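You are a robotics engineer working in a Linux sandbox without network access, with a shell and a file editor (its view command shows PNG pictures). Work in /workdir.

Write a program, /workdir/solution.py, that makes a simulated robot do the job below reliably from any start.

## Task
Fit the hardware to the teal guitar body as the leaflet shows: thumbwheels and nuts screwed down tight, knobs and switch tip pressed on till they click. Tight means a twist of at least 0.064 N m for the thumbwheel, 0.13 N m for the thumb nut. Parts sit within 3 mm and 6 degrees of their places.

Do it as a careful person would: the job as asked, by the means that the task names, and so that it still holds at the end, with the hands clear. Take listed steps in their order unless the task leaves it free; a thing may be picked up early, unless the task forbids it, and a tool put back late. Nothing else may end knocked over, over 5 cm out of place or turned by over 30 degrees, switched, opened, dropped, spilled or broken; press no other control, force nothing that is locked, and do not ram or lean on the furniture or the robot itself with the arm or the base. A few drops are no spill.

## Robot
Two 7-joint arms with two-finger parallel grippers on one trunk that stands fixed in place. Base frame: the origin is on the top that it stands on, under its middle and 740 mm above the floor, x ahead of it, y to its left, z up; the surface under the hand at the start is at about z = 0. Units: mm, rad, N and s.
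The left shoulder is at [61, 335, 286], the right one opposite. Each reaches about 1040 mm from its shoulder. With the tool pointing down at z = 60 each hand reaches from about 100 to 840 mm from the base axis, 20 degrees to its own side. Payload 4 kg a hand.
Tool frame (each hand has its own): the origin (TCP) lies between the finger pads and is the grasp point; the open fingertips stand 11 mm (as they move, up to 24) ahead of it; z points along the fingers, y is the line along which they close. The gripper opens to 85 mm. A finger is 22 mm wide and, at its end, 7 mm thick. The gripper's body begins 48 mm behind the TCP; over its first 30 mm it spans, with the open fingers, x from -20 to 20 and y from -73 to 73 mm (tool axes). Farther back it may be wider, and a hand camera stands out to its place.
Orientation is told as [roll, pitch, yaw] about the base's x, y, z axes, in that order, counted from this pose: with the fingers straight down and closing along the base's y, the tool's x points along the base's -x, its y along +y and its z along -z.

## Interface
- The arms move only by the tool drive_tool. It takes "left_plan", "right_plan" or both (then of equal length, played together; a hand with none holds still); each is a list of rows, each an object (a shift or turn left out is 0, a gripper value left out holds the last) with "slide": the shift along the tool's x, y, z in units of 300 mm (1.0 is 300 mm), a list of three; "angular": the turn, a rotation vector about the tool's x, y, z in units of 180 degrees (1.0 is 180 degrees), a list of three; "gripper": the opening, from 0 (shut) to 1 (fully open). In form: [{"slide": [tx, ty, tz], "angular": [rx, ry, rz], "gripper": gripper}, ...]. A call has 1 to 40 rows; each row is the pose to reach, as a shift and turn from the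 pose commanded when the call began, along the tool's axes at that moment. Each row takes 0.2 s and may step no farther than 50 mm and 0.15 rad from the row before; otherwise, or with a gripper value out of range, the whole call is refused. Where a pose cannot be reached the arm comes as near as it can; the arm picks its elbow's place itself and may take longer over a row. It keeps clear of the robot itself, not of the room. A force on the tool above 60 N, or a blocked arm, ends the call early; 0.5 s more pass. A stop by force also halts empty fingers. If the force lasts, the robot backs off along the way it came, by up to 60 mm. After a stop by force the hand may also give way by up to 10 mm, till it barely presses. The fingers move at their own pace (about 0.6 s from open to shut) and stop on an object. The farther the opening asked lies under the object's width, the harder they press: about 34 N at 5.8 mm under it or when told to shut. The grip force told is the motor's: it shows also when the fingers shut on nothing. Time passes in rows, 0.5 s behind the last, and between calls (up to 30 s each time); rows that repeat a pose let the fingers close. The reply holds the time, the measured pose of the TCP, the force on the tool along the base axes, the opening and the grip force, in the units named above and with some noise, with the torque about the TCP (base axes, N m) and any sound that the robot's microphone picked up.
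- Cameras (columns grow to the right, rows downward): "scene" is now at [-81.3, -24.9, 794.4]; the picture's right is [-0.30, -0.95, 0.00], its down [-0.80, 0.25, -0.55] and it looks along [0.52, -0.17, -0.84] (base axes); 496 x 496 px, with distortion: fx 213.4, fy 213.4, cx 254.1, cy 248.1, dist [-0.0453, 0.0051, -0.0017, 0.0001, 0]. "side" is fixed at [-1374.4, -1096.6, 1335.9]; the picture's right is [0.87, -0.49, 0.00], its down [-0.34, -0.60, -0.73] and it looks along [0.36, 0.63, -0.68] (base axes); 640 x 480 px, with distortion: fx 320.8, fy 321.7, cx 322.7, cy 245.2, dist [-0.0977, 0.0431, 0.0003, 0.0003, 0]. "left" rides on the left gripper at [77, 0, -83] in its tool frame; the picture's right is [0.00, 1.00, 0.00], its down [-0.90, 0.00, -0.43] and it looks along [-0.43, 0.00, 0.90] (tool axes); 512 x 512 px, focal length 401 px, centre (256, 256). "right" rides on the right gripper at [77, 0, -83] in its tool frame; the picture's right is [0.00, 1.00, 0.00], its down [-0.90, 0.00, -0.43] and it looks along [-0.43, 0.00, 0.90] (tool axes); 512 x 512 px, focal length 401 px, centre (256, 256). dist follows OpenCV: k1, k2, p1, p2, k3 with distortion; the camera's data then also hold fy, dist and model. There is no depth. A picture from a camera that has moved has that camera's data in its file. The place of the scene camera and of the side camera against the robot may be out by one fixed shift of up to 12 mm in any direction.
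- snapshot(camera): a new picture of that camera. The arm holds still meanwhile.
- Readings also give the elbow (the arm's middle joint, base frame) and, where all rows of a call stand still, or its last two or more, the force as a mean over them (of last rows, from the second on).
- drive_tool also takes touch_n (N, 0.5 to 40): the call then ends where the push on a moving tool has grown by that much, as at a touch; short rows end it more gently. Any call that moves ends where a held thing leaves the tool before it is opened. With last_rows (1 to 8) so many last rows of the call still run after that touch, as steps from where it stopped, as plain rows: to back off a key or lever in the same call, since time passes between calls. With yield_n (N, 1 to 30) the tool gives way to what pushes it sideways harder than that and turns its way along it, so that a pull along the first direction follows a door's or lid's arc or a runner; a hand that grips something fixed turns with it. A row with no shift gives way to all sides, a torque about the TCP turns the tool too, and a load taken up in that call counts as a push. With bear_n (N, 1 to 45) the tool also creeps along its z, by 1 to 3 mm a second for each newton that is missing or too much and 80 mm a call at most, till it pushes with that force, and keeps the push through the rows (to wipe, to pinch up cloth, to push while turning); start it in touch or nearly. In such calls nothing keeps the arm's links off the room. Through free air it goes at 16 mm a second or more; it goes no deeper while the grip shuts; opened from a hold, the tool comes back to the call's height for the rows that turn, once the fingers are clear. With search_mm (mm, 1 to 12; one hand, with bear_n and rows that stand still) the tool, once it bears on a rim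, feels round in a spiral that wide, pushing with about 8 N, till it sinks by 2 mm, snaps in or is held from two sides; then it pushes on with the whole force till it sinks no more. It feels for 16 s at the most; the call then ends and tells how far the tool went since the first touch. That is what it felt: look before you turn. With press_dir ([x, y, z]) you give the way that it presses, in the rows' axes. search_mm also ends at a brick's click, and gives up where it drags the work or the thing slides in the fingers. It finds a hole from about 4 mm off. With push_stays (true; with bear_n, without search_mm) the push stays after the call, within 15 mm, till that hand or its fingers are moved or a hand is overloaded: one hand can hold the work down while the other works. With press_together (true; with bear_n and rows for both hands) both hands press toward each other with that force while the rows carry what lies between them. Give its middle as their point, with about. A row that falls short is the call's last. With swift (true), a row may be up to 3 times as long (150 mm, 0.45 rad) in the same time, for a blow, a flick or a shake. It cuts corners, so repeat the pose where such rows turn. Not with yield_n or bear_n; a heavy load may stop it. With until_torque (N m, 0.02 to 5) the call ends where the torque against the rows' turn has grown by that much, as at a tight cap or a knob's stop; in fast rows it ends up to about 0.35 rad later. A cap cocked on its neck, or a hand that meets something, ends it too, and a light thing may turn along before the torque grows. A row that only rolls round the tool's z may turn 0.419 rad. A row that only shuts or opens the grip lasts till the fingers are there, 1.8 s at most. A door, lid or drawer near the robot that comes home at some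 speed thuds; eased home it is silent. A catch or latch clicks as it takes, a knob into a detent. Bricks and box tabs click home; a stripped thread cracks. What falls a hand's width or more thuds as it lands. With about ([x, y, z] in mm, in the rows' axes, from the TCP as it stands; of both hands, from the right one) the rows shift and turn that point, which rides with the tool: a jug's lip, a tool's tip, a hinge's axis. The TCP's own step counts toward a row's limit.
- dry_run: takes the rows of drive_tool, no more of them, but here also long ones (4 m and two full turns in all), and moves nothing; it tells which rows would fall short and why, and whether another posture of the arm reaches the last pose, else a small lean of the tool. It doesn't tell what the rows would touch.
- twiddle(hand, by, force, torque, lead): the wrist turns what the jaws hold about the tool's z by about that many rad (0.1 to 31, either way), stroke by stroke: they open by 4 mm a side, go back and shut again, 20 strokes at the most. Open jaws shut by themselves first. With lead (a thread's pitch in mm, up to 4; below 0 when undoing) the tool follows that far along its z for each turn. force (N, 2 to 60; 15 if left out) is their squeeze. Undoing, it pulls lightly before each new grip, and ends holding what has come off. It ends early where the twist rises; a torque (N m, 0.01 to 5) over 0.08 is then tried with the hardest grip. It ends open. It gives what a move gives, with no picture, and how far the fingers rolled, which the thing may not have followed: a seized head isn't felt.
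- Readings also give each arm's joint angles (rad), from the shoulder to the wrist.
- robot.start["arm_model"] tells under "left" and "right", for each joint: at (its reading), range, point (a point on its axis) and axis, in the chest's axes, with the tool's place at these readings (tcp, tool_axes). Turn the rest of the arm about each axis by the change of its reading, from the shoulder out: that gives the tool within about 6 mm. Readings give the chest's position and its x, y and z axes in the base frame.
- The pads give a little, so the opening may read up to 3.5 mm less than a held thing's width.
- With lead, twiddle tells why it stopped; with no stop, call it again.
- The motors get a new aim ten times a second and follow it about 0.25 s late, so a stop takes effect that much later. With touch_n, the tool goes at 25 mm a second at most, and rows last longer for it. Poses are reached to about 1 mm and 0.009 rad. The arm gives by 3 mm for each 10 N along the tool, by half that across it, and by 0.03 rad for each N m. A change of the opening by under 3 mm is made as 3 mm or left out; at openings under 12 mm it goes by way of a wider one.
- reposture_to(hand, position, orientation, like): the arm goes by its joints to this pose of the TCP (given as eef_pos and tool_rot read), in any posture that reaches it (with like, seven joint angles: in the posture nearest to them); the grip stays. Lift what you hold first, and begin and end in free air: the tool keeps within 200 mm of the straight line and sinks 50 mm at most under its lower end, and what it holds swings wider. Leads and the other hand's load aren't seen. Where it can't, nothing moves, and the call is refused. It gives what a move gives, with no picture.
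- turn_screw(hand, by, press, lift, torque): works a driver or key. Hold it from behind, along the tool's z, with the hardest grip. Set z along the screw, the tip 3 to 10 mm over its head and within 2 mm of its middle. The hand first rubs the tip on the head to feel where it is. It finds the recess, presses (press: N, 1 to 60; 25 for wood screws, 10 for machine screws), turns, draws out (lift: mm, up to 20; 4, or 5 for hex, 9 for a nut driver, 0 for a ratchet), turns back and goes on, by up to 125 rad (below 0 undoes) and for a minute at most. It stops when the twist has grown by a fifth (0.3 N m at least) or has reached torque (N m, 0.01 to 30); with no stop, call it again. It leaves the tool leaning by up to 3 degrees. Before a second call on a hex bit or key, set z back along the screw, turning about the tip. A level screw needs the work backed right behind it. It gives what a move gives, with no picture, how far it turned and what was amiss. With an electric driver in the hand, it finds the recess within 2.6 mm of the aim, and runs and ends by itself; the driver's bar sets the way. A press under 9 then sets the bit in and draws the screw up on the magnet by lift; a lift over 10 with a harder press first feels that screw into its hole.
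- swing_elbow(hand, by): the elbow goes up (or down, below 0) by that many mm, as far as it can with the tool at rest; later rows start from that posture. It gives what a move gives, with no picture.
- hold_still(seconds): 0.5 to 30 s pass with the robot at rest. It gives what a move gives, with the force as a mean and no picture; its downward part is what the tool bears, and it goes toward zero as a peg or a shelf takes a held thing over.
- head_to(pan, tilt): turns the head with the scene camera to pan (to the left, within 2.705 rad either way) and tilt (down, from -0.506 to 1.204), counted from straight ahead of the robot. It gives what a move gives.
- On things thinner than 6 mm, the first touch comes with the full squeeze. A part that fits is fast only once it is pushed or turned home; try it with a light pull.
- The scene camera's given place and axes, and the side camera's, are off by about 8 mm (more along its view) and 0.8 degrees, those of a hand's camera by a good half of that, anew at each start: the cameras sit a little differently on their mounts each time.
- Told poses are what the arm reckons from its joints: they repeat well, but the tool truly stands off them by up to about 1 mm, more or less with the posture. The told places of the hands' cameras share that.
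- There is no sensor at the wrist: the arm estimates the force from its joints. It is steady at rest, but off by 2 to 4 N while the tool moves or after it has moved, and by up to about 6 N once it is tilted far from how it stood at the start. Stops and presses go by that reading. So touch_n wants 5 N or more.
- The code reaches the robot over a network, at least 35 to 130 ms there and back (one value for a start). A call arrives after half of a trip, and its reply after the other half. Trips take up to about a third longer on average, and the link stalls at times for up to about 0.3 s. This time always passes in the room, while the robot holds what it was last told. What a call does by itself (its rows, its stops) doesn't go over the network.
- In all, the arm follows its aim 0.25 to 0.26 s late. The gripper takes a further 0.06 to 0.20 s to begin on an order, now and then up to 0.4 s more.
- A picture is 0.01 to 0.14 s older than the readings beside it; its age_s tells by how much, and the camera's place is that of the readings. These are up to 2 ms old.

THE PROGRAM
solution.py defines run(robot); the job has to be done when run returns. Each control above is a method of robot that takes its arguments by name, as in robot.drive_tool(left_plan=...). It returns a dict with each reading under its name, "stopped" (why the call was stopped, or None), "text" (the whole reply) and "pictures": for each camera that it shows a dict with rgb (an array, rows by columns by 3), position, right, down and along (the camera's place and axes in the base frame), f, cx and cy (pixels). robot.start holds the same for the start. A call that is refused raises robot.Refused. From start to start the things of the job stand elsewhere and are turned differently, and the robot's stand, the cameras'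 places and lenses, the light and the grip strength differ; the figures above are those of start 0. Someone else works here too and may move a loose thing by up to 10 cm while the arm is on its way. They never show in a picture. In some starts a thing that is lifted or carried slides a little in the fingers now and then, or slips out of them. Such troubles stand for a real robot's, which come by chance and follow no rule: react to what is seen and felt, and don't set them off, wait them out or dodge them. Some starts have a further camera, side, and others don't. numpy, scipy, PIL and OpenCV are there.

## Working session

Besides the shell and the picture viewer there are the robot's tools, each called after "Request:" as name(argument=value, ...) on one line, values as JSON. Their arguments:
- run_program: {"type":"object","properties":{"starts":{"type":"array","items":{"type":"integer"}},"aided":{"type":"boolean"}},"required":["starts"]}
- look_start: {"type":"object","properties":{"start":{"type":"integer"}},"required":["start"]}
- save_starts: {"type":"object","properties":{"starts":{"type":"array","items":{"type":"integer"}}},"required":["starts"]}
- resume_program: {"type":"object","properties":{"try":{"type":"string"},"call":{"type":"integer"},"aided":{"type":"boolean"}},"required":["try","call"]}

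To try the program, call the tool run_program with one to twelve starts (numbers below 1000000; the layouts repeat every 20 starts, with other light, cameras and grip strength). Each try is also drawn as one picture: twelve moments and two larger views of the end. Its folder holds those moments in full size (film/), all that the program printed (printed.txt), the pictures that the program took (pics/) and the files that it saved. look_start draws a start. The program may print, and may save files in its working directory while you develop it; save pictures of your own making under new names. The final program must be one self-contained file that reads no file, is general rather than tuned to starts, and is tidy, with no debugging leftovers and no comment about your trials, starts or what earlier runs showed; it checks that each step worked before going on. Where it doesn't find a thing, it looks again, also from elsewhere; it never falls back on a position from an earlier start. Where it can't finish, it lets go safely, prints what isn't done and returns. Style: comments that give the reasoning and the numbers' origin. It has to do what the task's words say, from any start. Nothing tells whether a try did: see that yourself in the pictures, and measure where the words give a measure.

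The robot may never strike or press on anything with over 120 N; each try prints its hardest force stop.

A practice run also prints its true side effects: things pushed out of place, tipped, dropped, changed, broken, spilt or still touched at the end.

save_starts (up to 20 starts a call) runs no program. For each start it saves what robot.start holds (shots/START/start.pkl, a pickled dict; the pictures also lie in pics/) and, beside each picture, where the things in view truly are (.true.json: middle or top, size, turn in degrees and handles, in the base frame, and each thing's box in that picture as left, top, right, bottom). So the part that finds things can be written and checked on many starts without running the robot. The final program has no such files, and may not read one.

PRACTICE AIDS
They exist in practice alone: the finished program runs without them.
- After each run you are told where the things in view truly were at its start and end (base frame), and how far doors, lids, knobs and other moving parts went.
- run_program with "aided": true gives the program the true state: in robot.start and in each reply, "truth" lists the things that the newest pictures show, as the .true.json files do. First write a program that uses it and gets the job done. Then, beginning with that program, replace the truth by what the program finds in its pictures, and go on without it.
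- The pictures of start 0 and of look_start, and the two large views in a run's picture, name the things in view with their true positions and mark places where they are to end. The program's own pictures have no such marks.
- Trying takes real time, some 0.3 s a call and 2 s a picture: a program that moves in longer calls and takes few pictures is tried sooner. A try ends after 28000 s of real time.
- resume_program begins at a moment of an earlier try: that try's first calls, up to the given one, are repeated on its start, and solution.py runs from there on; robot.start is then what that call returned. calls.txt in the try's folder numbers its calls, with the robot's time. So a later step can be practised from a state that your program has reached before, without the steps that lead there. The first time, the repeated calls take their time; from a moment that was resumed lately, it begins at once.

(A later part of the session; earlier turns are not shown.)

View /workdir/runs/026_start102/film.png

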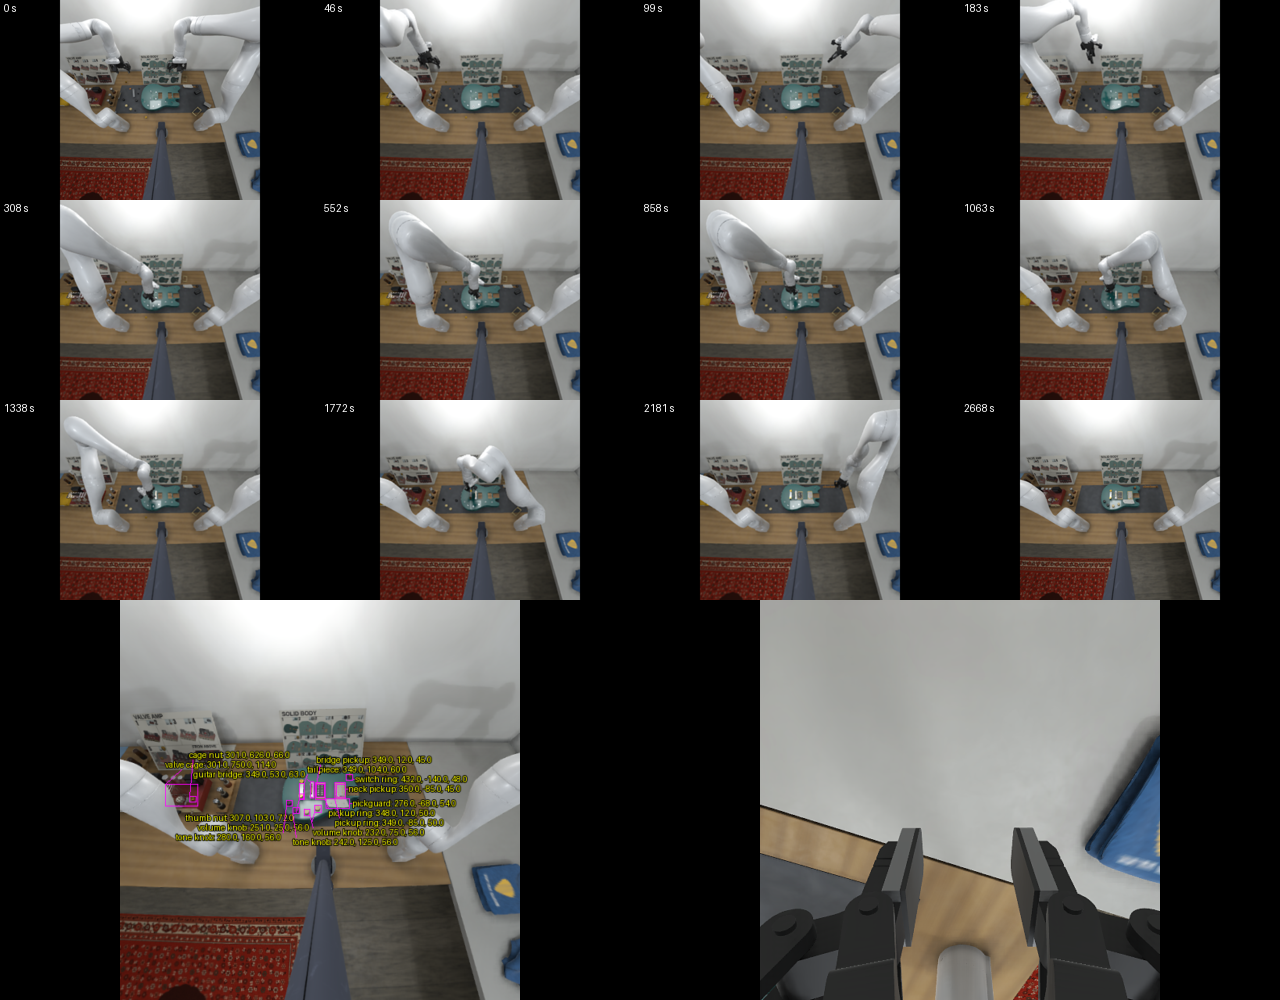

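Request:
run_program(starts=[120,123,128,130,133,134,135,136,147,159])

```text
start 120: the program ran to its end; ended at 2580 s after 1571 calls; force stops 0; side effects: none; picture: runs/027_start120/film.png
truly, at the start (base frame, mm): tailpiece spacer middle [461.0, 319.0, 6.0], turned -39.0 degrees; tailpiece spacer middle [205.0, 312.0, 6.0], turned -163.0 degrees; guitar bridge middle [140.0, 172.0, 7.0], turned 22.0 degrees; tailpiece middle [505.0, 156.0, 8.0], turned -102.0 degrees; neck pickup middle [247.0, -450.0, 13.0], turned 56.0 degrees; pickup ring middle [276.0, -547.0, 6.0], turned -90.0 degrees; bridge pickup middle [363.0, -374.0, 13.0], turned -17.0 degrees; pickup ring middle [425.0, -483.0, 6.0], turned 90.0 degrees; pickguard middle [540.0, -418.0, 14.0], turned -88.0 degrees; switch ring middle [543.0, -519.0, 14.0], turned -88.0 degrees; thumbwheel middle [352.0, 159.0, 6.0], turned -35.0 degrees; thumbwheel middle [357.0, 286.0, 6.0], turned 158.0 degrees; thumb nut middle [252.0, 211.0, 8.0], turned -153.0 degrees; thumb nut middle [402.0, 160.0, 8.0], turned -138.0 degrees; volume knob middle [236.0, 141.0, 10.0], turned 156.0 degrees; volume knob middle [561.0, 224.0, 8.0], turned 147.0 degrees
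truly, at the end (base frame, mm): tailpiece spacer middle [308.0, 4.0, 50.0], turned 176.0 degrees; guitar bridge middle [349.0, -47.0, 63.0], turned -90.0 degrees; tailpiece middle [349.0, 4.0, 60.0], turned 90.0 degrees; neck pickup middle [349.0, -185.0, 45.0], turned 90.0 degrees; pickup ring middle [349.0, -185.0, 50.0], turned -90.0 degrees; bridge pickup middle [348.0, -88.0, 45.0], turned 90.0 degrees; pickup ring middle [349.0, -88.0, 50.0], turned -90.0 degrees; pickguard middle [275.0, -169.0, 54.0], turned -90.0 degrees; switch ring middle [433.0, -240.0, 48.0], turned -36.0 degrees; thumbwheel middle [312.0, -47.0, 52.0], turned -30.0 degrees; thumb nut middle [390.0, 3.0, 72.0], turned 157.0 degrees; thumb nut middle [308.0, 3.0, 72.0], turned 167.0 degrees; volume knob middle [251.0, -75.0, 56.0], turned 140.0 degrees; volume knob middle [233.0, -25.0, 56.0], turned 102.0 degrees; tone knob middle [281.0, 60.0, 56.0], turned 117.0 degrees; tone knob middle [243.0, 25.0, 56.0], turned 92.0 degrees
Trying again: the right arm was stopped: stopped in row 3 (right hand): the held thing left the tool; the commanded pose is now the measured one.
Trying again: the right arm was stopped: stopped in row 3 (right hand): the held thing left the tool; the commanded pose is now the measured one.
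Trying again: the right arm was stopped on its way: stopped in row 16 (right hand): the held thing left the tool; the commanded pose is now the measured one.
All parts are fitted.

start 123: the program ran to its end; ended at 2797 s after 1655 calls; force stops 0; side effects: none; picture: runs/027_start123/film.png
truly, at the start (base frame, mm): tailpiece spacer middle [484.0, 308.0, 6.0], turned 163.0 degrees; tailpiece spacer middle [246.0, 410.0, 6.0], turned -80.0 degrees; guitar bridge middle [264.0, 296.0, 9.0], turned -117.0 degrees; tailpiece middle [365.0, 261.0, 8.0], turned -41.0 degrees; neck pickup middle [409.0, -336.0, 13.0], turned 89.0 degrees; pickup ring middle [317.0, -252.0, 6.0], turned -71.0 degrees; bridge pickup middle [135.0, -242.0, 11.0], turned 70.0 degrees; pickup ring middle [207.0, -363.0, 6.0], turned -33.0 degrees; pickguard middle [486.0, -312.0, 16.0], turned -87.0 degrees; switch ring middle [492.0, -413.0, 16.0], turned -87.0 degrees; thumbwheel middle [408.0, 428.0, 6.0], turned -55.0 degrees; thumbwheel middle [481.0, 253.0, 6.0], turned 11.0 degrees; thumb nut middle [584.0, 337.0, 6.0], turned 16.0 degrees; thumb nut middle [239.0, 368.0, 8.0], turned 2.0 degrees; volume knob middle [526.0, 331.0, 9.0], turned -153.0 degrees; volume knob middle [110.0, 200.0, 8.0], turned 134.0 degrees
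truly, at the end (base frame, mm): tailpiece spacer middle [305.0, 98.0, 50.0], turned 113.0 degrees; guitar bridge middle [346.0, 48.0, 63.0], turned 90.0 degrees; tailpiece middle [346.0, 99.0, 60.0], turned -90.0 degrees; neck pickup middle [346.0, -89.0, 45.0], turned 90.0 degrees; pickup ring middle [346.0, 7.0, 50.0], turned -90.0 degrees; bridge pickup middle [347.0, 7.0, 45.0], turned -90.0 degrees; pickup ring middle [347.0, -90.0, 50.0], turned 90.0 degrees; pickguard middle [274.0, -74.0, 54.0], turned -89.0 degrees; switch ring middle [431.0, -143.0, 48.0], turned -37.0 degrees; thumbwheel middle [309.0, 49.0, 52.0], turned -30.0 degrees; thumb nut middle [305.0, 99.0, 72.0], turned -79.0 degrees; thumb nut middle [387.0, 99.0, 72.0], turned -88.0 degrees; volume knob middle [230.0, 70.0, 56.0], turned 154.0 degrees; volume knob middle [248.0, 21.0, 56.0], turned 149.0 degrees; tone knob middle [240.0, 120.0, 56.0], turned -90.0 degrees; tone knob middle [278.0, 156.0, 56.0], turned -69.0 degrees
Trying again: the right arm was stopped on its way: stopped in row 25 (right hand): the held thing left the tool; the commanded pose is now the measured one.
Trying again: the fingers met something 7 mm above the grip on the thumb nut.
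Trying again: the thumb nut does not go onto its seat.
Trying again: the thumb nut does not go onto its seat.
The volume knob is not at [526. 330.]; looking for it.
All parts are fitted.

start 128: the program ran to its end; ended at 2640 s after 1483 calls; force stops 0; side effects: none; picture: runs/027_start128/film.png
truly, at the start (base frame, mm): tailpiece spacer middle [560.0, 144.0, 4.0], turned 100.0 degrees; tailpiece spacer middle [353.0, 341.0, 6.0], turned -117.0 degrees; guitar bridge middle [154.0, 211.0, 8.0], turned 62.0 degrees; tailpiece middle [379.0, 145.0, 8.0], turned 85.0 degrees; neck pickup middle [197.0, -382.0, 13.0], turned 90.0 degrees; pickup ring middle [504.0, -578.0, 4.0], turned -87.0 degrees; bridge pickup middle [201.0, -513.0, 13.0], turned -131.0 degrees; pickup ring middle [329.0, -472.0, 6.0], turned 108.0 degrees; pickguard middle [518.0, -396.0, 15.0], turned -62.0 degrees; switch ring middle [564.0, -486.0, 14.0], turned -62.0 degrees; thumbwheel middle [285.0, 196.0, 6.0], turned 175.0 degrees; thumbwheel middle [237.0, 179.0, 6.0], turned 129.0 degrees; thumb nut middle [508.0, 204.0, 8.0], turned 43.0 degrees; thumb nut middle [466.0, 213.0, 8.0], turned -34.0 degrees; volume knob middle [104.0, 44.0, 8.0], turned 97.0 degrees; volume knob middle [400.0, 265.0, 10.0], turned -11.0 degrees
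truly, at the end (base frame, mm): tailpiece spacer middle [389.0, 3.0, 50.0], turned -50.0 degrees; tailpiece spacer middle [307.0, 2.0, 50.0], turned 174.0 degrees; guitar bridge middle [348.0, -46.0, 63.0], turned 90.0 degrees; tailpiece middle [349.0, 3.0, 60.0], turned 89.0 degrees; neck pickup middle [349.0, -184.0, 45.0], turned 90.0 degrees; pickup ring middle [349.0, -88.0, 50.0], turned 90.0 degrees; bridge pickup middle [349.0, -89.0, 45.0], turned 90.0 degrees; pickup ring middle [349.0, -185.0, 50.0], turned 90.0 degrees; pickguard middle [276.0, -169.0, 54.0], turned -90.0 degrees; switch ring middle [433.0, -240.0, 48.0], turned -32.0 degrees; thumbwheel middle [311.0, -47.0, 52.0], turned 159.0 degrees; thumbwheel middle [385.0, -47.0, 52.0], turned 102.0 degrees; thumb nut middle [389.0, 3.0, 72.0], turned -6.0 degrees; thumb nut middle [307.0, 3.0, 72.0], turned -12.0 degrees; volume knob middle [232.0, -25.0, 56.0], turned 110.0 degrees; volume knob middle [251.0, -75.0, 56.0], turned -12.0 degrees
The tailpiece is not at [378. 144.]; looking for it.
Trying again: the fingers shut to 0 mm on a pickup ring of 10 mm.
All parts are fitted.

start 130: the program ran to its end; ended at 2534 s after 1451 calls; force stops 0; side effects: none; picture: runs/027_start130/film.png
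truly, at the start (base frame, mm): tailpiece spacer middle [158.0, 229.0, 6.0], turned 160.0 degrees; guitar bridge middle [246.0, 96.0, 9.0], turned -99.0 degrees; tailpiece middle [484.0, 257.0, 8.0], turned -59.0 degrees; neck pickup middle [182.0, -418.0, 13.0], turned 60.0 degrees; pickup ring middle [287.0, -419.0, 6.0], turned -84.0 degrees; bridge pickup middle [148.0, -580.0, 13.0], turned 162.0 degrees; pickup ring middle [363.0, -552.0, 6.0], turned 39.0 degrees; pickguard middle [476.0, -440.0, 15.0], turned -87.0 degrees; switch ring middle [481.0, -541.0, 14.0], turned -87.0 degrees; thumbwheel middle [321.0, 102.0, 6.0], turned 137.0 degrees; thumbwheel middle [263.0, 155.0, 6.0], turned 89.0 degrees; thumb nut middle [15.0, 270.0, 6.0], turned -170.0 degrees; thumb nut middle [95.0, 70.0, 6.0], turned -112.0 degrees; volume knob middle [486.0, 173.0, 8.0], turned 170.0 degrees; tone knob middle [323.0, 273.0, 10.0], turned 44.0 degrees; tone knob middle [431.0, 152.0, 10.0], turned 103.0 degrees
truly, at the end (base frame, mm): tailpiece spacer middle [259.0, -47.0, 50.0], turned 144.0 degrees; guitar bridge middle [299.0, -97.0, 63.0], turned -90.0 degrees; tailpiece middle [300.0, -47.0, 60.0], turned -90.0 degrees; neck pickup middle [300.0, -234.0, 45.0], turned 90.0 degrees; pickup ring middle [300.0, -234.0, 50.0], turned -90.0 degrees; bridge pickup middle [300.0, -139.0, 45.0], turned -90.0 degrees; pickup ring middle [301.0, -139.0, 50.0], turned 90.0 degrees; pickguard middle [226.0, -220.0, 54.0], turned -90.0 degrees; switch ring middle [384.0, -290.0, 48.0], turned -27.0 degrees; thumbwheel middle [262.0, -97.0, 52.0], turned 70.0 degrees; thumb nut middle [340.0, -47.0, 72.0], turned -42.0 degrees; thumb nut middle [258.0, -47.0, 72.0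], turned -159.0 degrees; volume knob middle [201.0, -125.0, 56.0], turned 119.0 degrees; volume knob middle [183.0, -75.0, 56.0], turned -77.0 degrees; tone knob middle [231.0, 10.0, 56.0], turned 164.0 degrees; tone knob middle [193.0, -25.0, 56.0], turned 102.0 degrees
All parts are fitted.

start 133: the program ran to its end; ended at 2531 s after 1540 calls; force stops 0; side effects: none; picture: runs/027_start133/film.png
truly, at the start (base frame, mm): tailpiece spacer middle [481.0, 215.0, 6.0], turned 132.0 degrees; tailpiece spacer middle [221.0, 106.0, 6.0], turned 18.0 degrees; guitar bridge middle [311.0, 72.0, 9.0], turned 140.0 degrees; tailpiece middle [417.0, 50.0, 8.0], turned -90.0 degrees; neck pickup middle [327.0, -629.0, 13.0], turned -152.0 degrees; pickup ring middle [92.0, -573.0, 4.0], turned 143.0 degrees; bridge pickup middle [146.0, -444.0, 11.0], turned -4.0 degrees; pickup ring middle [550.0, -699.0, 4.0], turned -153.0 degrees; pickguard middle [502.0, -483.0, 16.0], turned -76.0 degrees; switch ring middle [526.0, -581.0, 16.0], turned -76.0 degrees; thumbwheel middle [176.0, 32.0, 5.0], turned 141.0 degrees; thumbwheel middle [147.0, 92.0, 4.0], turned 134.0 degrees; thumb nut middle [582.0, 93.0, 6.0], turned 164.0 degrees; thumb nut middle [421.0, 232.0, 8.0], turned -18.0 degrees; volume knob middle [211.0, 228.0, 10.0], turned 89.0 degrees; volume knob middle [538.0, 67.0, 8.0], turned 102.0 degrees
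truly, at the end (base frame, mm): tailpiece spacer middle [390.0, -97.0, 50.0], turned 116.0 degrees; guitar bridge middle [349.0, -147.0, 63.0], turned 91.0 degrees; tailpiece middle [349.0, -97.0, 60.0], turned -90.0 degrees; neck pickup middle [349.0, -285.0, 45.0], turned -90.0 degrees; pickup ring middle [349.0, -285.0, 50.0], turned -89.0 degrees; bridge pickup middle [348.0, -189.0, 45.0], turned 90.0 degrees; pickup ring middle [348.0, -188.0, 50.0], turned -90.0 degrees; pickguard middle [276.0, -270.0, 54.0], turned -89.0 degrees; switch ring middle [432.0, -340.0, 48.0], turned -75.0 degrees; thumbwheel middle [385.0, -147.0, 52.0], turned 164.0 degrees; thumb nut middle [307.0, -97.0, 72.0], turned 135.0 degrees; thumb nut middle [389.0, -97.0, 72.0], turned 33.0 degrees; volume knob middle [251.0, -176.0, 56.0], turned 59.0 degrees; volume knob middle [232.0, -126.0, 56.0], turned 102.0 degrees; tone knob middle [242.0, -76.0, 56.0], turned -176.0 degrees; tone knob middle [280.0, -41.0, 56.0], turned -44.0 degrees
Trying again: the right arm was stopped on its way: stopped in row 7 (right hand): the held thing left the tool; the commanded pose is now the measured one.
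Trying again: no hand had room to take a pickguard.
The pickguard is not at [ 465. -437.]; looking for it.
All parts are fitted.

start 134: the program ran to its end; ended at 2845 s after 1665 calls; force stops 0; side effects: none; picture: runs/027_start134/film.png
truly, at the start (base frame, mm): tailpiece spacer middle [460.0, 159.0, 6.0], turned 79.0 degrees; guitar bridge middle [113.0, 116.0, 8.0], turned -97.0 degrees; tailpiece middle [240.0, 60.0, 8.0], turned 22.0 degrees; neck pickup middle [219.0, -668.0, 13.0], turned 143.0 degrees; pickup ring middle [304.0, -682.0, 6.0], turned 4.0 degrees; bridge pickup middle [163.0, -523.0, 13.0], turned 90.0 degrees; pickup ring middle [279.0, -523.0, 6.0], turned -149.0 degrees; pickguard middle [423.0, -538.0, 16.0], turned -84.0 degrees; switch ring middle [434.0, -638.0, 16.0], turned -84.0 degrees; thumbwheel middle [345.0, 38.0, 6.0], turned 166.0 degrees; thumb nut middle [100.0, 57.0, 6.0], turned -35.0 degrees; thumb nut middle [412.0, 65.0, 8.0], turned 178.0 degrees; volume knob middle [536.0, 116.0, 8.0], turned 115.0 degrees; volume knob middle [172.0, 56.0, 10.0], turned 19.0 degrees; tone knob middle [400.0, 141.0, 10.0], turned 157.0 degrees; tone knob middle [542.0, 23.0, 8.0], turned -79.0 degrees
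truly, at the end (base frame, mm): tailpiece spacer middle [257.0, -146.0, 50.0], turned 53.0 degrees; guitar bridge middle [298.0, -197.0, 63.0], turned 90.0 degrees; tailpiece middle [299.0, -146.0, 60.0], turned -90.0 degrees; neck pickup middle [299.0, -335.0, 45.0], turned -90.0 degrees; pickup ring middle [299.0, -238.0, 50.0], turned -90.0 degrees; bridge pickup middle [299.0, -238.0, 45.0], turned -90.0 degrees; pickup ring middle [299.0, -335.0, 50.0], turned -90.0 degrees; pickguard middle [225.0, -320.0, 54.0], turned -90.0 degrees; switch ring middle [382.0, -390.0, 48.0], turned -68.0 degrees; thumbwheel middle [261.0, -197.0, 52.0], turned 135.0 degrees; thumb nut middle [339.0, -147.0, 72.0], turned -102.0 degrees; thumb nut middle [257.0, -147.0, 72.0], turned 107.0 degrees; volume knob middle [200.0, -225.0, 56.0], turned 73.0 degrees; volume knob middle [182.0, -175.0, 56.0], turned 20.0 degrees; tone knob middle [230.0, -90.0, 56.0], turned -63.0 degrees; tone knob middle [192.0, -125.0, 56.0], turned -124.0 degrees
Trying again: the fingers shut to 0 mm on a pickup ring of 10 mm.
Trying again: the left arm was stopped on its way: stopped in row 15 (left hand): the held thing left the tool; the commanded pose is now the measured one.
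All parts are fitted.

start 135: the program ran to its end; ended at 2717 s after 1542 calls; force stops 0; side effects: none; picture: runs/027_start135/film.png
truly, at the start (base frame, mm): tailpiece spacer middle [425.0, 376.0, 6.0], turned 21.0 degrees; guitar bridge middle [138.0, 133.0, 8.0], turned 105.0 degrees; tailpiece middle [177.0, 334.0, 8.0], turned -170.0 degrees; neck pickup middle [358.0, -341.0, 13.0], turned -147.0 degrees; pickup ring middle [197.0, -304.0, 6.0], turned 13.0 degrees; bridge pickup middle [523.0, -455.0, 13.0], turned 94.0 degrees; pickup ring middle [332.0, -476.0, 5.0], turned -47.0 degrees; pickguard middle [451.0, -273.0, 16.0], turned -93.0 degrees; switch ring middle [446.0, -374.0, 16.0], turned -93.0 degrees; thumbwheel middle [257.0, 249.0, 6.0], turned 37.0 degrees; thumbwheel middle [461.0, 315.0, 6.0], turned -43.0 degrees; thumb nut middle [257.0, 355.0, 8.0], turned -148.0 degrees; thumb nut middle [521.0, 262.0, 7.0], turned 19.0 degrees; volume knob middle [448.0, 248.0, 10.0], turned -64.0 degrees; volume knob middle [365.0, 434.0, 10.0], turned -6.0 degrees; tone knob middle [392.0, 297.0, 10.0], turned 153.0 degrees
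truly, at the end (base frame, mm): tailpiece spacer middle [308.0, 103.0, 50.0], turned -22.0 degrees; guitar bridge middle [349.0, 54.0, 63.0], turned 90.0 degrees; tailpiece middle [349.0, 103.0, 60.0], turned 89.0 degrees; neck pickup middle [349.0, -84.0, 45.0], turned -90.0 degrees; pickup ring middle [349.0, 13.0, 50.0], turned -90.0 degrees; bridge pickup middle [349.0, 13.0, 45.0], turned -90.0 degrees; pickup ring middle [349.0, -84.0, 50.0], turned -90.0 degrees; pickguard middle [276.0, -69.0, 54.0], turned -90.0 degrees; switch ring middle [433.0, -139.0, 48.0], turned -62.0 degrees; thumbwheel middle [312.0, 54.0, 52.0], turned -85.0 degrees; thumb nut middle [308.0, 104.0, 72.0], turned 179.0 degrees; thumb nut middle [390.0, 104.0, 72.0], turned 59.0 degrees; volume knob middle [251.0, 25.0, 56.0], turned -123.0 degrees; volume knob middle [233.0, 75.0, 56.0], turned 10.0 degrees; tone knob middle [281.0, 160.0, 56.0], turned 155.0 degrees; tone knob middle [243.0, 125.0, 56.0], turned 99.0 degrees
The tailpiece is not at [176. 334.]; looking for it.
All parts are fitted.

start 136: the program ran to its end; ended at 2613 s after 1481 calls; force stops 0; side effects: none; picture: runs/027_start136/film.png
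truly, at the start (base frame, mm): tailpiece spacer middle [380.0, 307.0, 6.0], turned 18.0 degrees; guitar bridge middle [177.0, 235.0, 8.0], turned 86.0 degrees; tailpiece middle [429.0, 247.0, 8.0], turned -83.0 degrees; neck pickup middle [386.0, -275.0, 13.0], turned 4.0 degrees; pickup ring middle [658.0, -351.0, 4.0], turned 24.0 degrees; bridge pickup middle [138.0, -246.0, 11.0], turned 11.0 degrees; pickup ring middle [318.0, -398.0, 6.0], turned 171.0 degrees; pickguard middle [483.0, -294.0, 16.0], turned -90.0 degrees; switch ring middle [483.0, -395.0, 16.0], turned -90.0 degrees; thumbwheel middle [152.0, 337.0, 4.0], turned 1.0 degrees; thumb nut middle [538.0, 276.0, 6.0], turned 140.0 degrees; thumb nut middle [361.0, 358.0, 8.0], turned -164.0 degrees; volume knob middle [370.0, 410.0, 10.0], turned -33.0 degrees; volume knob middle [302.0, 248.0, 10.0], turned 179.0 degrees; tone knob middle [204.0, 312.0, 10.0], turned 91.0 degrees; tone knob middle [112.0, 152.0, 8.0], turned 23.0 degrees
truly, at the end (base frame, mm): tailpiece spacer middle [307.0, 103.0, 50.0], turned 19.0 degrees; guitar bridge middle [349.0, 54.0, 63.0], turned 90.0 degrees; tailpiece middle [349.0, 103.0, 60.0], turned -90.0 degrees; neck pickup middle [348.0, -84.0, 45.0], turned 90.0 degrees; pickup ring middle [349.0, -85.0, 50.0], turned 90.0 degrees; bridge pickup middle [348.0, 13.0, 45.0], turned -90.0 degrees; pickup ring middle [348.0, 12.0, 50.0], turned -90.0 degrees; pickguard middle [274.0, -70.0, 54.0], turned -90.0 degrees; switch ring middle [433.0, -140.0, 48.0], turned -30.0 degrees; thumbwheel middle [311.0, 53.0, 52.0], turned -136.0 degrees; thumb nut middle [307.0, 103.0, 72.0], turned 94.0 degrees; volume knob middle [232.0, 75.0, 56.0], turned -93.0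 degrees; volume knob middle [250.0, 25.0, 56.0], turned 178.0 degrees; tone knob middle [242.0, 125.0, 56.0], turned 92.0 degrees; tone knob middle [280.0, 160.0, 56.0], turned -8.0 degrees; valve cage middle [301.0, 750.0, 114.0], turned -90.0 degrees
Trying again: the pickguard does not go onto its seat.
All parts are fitted.

start 147: the program ran to its end; ended at 2781 s after 7002 calls; force stops 0; side effects: none; picture: runs/027_start147/film.png
truly, at the start (base frame, mm): tailpiece spacer middle [313.0, -53.0, 6.0], turned 30.0 degrees; tailpiece spacer middle [520.0, -122.0, 5.0], turned -101.0 degrees; guitar bridge middle [329.0, -154.0, 9.0], turned -118.0 degrees; tailpiece middle [109.0, -56.0, 6.0], turned -23.0 degrees; neck pickup middle [142.0, -638.0, 11.0], turned 160.0 degrees; pickup ring middle [251.0, -771.0, 6.0], turned 171.0 degrees; bridge pickup middle [409.0, -832.0, 13.0], turned -6.0 degrees; pickup ring middle [391.0, -660.0, 6.0], turned 100.0 degrees; pickguard middle [483.0, -694.0, 16.0], turned -90.0 degrees; switch ring middle [483.0, -795.0, 16.0], turned -90.0 degrees; thumbwheel middle [469.0, -86.0, 6.0], turned 147.0 degrees; thumbwheel middle [509.0, -48.0, 6.0], turned -86.0 degrees; thumb nut middle [239.0, -46.0, 8.0], turned -97.0 degrees; thumb nut middle [330.0, 40.0, 8.0], turned 85.0 degrees; volume knob middle [450.0, -164.0, 10.0], turned 64.0 degrees; volume knob middle [117.0, -227.0, 8.0], turned 146.0 degrees
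truly, at the end (base frame, mm): guitar bridge middle [349.0, -347.0, 63.0], turned -90.0 degrees; tailpiece middle [349.0, -297.0, 60.0], turned -90.0 degrees; neck pickup middle [348.0, -486.0, 45.0], turned -90.0 degrees; pickup ring middle [349.0, -485.0, 50.0], turned -90.0 degrees; bridge pickup middle [350.0, -388.0, 45.0], turned -90.0 degrees; pickup ring middle [350.0, -388.0, 50.0], turned -90.0 degrees; pickguard middle [275.0, -469.0, 54.0], turned -89.0 degrees; switch ring middle [432.0, -540.0, 48.0], turned -76.0 degrees; thumbwheel middle [386.0, -347.0, 52.0], turned -112.0 degrees; thumb nut middle [308.0, -297.0, 72.0], turned -130.0 degrees; volume knob middle [450.0, -164.0, 10.0], turned 64.0 degrees; volume knob middle [117.0, -227.0, 8.0], turned 146.0 degrees; tone knob middle [359.0, -54.0, 10.0], turned 5.0 degrees; switch tip middle [289.0, -38.0, 10.0], turned -11.0 degrees; new power valve middle [283.0, 100.0, 45.0], turned -90.0 degrees; new power valve middle [347.0, 100.0, 45.0], turned -90.0 degrees
Trying again: the pickguard cannot be brought to its seat in this grip.
Trying again: the pickguard cannot be brought to its seat in this grip.
The switch tip is not at [421. -37.]; looking for it.
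Trying again: the right arm does not reach [288. -38.  66.].
Trying again: the right arm has no free way to [288. -38.  66.].
Trying again: the right arm has no free way to [288. -38.  66.].
Trying again: the right arm has no free way to [288. -38.  66.].
Trying again: the right arm has no free way to [288. -38.  66.].
Trying again: the right arm has no free way to [288. -38.  66.].
Trying again: the right arm has no free way to [288. -38.  66.].
Trying again: the right arm has no free way to [288. -38.  66.].
Trying again: the right arm has no free way to [290. -37.  65.].
Trying again: the right arm has no free way to [291. -38.  65.].
Trying again: the right arm has no free way to [287. -36.  65.].
Stopped: the right arm has no free way to [290. -39.  65.].
Not done: switch tip, tone knob, tone knob, volume knob, volume knob.

start 159: the program ran to its end; ended at 2561 s after 1515 calls; force stops 0; side effects: none; picture: runs/027_start159/film.png
truly, at the start (base frame, mm): tailpiece spacer middle [322.0, 413.0, 6.0], turned 132.0 degrees; guitar bridge middle [88.0, 449.0, 7.0], turned -118.0 degrees; tailpiece middle [335.0, 329.0, 8.0], turned -13.0 degrees; neck pickup middle [339.0, -289.0, 13.0], turned -5.0 degrees; pickup ring middle [523.0, -410.0, 4.0], turned -94.0 degrees; bridge pickup middle [141.0, -228.0, 13.0], turned -49.0 degrees; pickup ring middle [593.0, -262.0, 4.0], turned -117.0 degrees; pickguard middle [411.0, -230.0, 16.0], turned -91.0 degrees; switch ring middle [409.0, -331.0, 16.0], turned -91.0 degrees; thumbwheel middle [476.0, 341.0, 4.0], turned -77.0 degrees; thumbwheel middle [399.0, 450.0, 6.0], turned 97.0 degrees; thumb nut middle [428.0, 383.0, 8.0], turned 44.0 degrees; thumb nut middle [229.0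, 350.0, 8.0], turned 3.0 degrees; volume knob middle [397.0, 286.0, 10.0], turned 30.0 degrees; volume knob middle [2.0, 196.0, 8.0], turned 30.0 degrees; tone knob middle [199.0, 405.0, 10.0], turned 120.0 degrees
truly, at the end (base frame, mm): tailpiece spacer middle [257.0, 153.0, 50.0], turned 110.0 degrees; guitar bridge middle [298.0, 104.0, 63.0], turned 90.0 degrees; tailpiece middle [298.0, 154.0, 60.0], turned -90.0 degrees; neck pickup middle [298.0, -35.0, 45.0], turned 90.0 degrees; pickup ring middle [298.0, 63.0, 50.0], turned 90.0 degrees; bridge pickup middle [298.0, 63.0, 45.0], turned -90.0 degrees; pickup ring middle [299.0, -35.0, 50.0], turned -90.0 degrees; pickguard middle [224.0, -18.0, 54.0], turned -90.0 degrees; switch ring middle [383.0, -89.0, 48.0], turned -60.0 degrees; thumb nut middle [339.0, 154.0, 72.0], turned -31.0 degrees; thumb nut middle [257.0, 153.0, 72.0], turned -27.0 degrees; volume knob middle [182.0, 125.0, 56.0], turned 45.0 degrees; volume knob middle [200.0, 75.0, 56.0], turned -15.0 degrees; tone knob middle [230.0, 210.0, 56.0], turned 106.0 degrees; tone knob middle [192.0, 175.0, 56.0], turned 152.0 degrees; valve cage middle [251.0, 800.0, 114.0], turned -90.0 degrees
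The tone knob is not at [197. 406.]; looking for it.
All parts are fitted.
```

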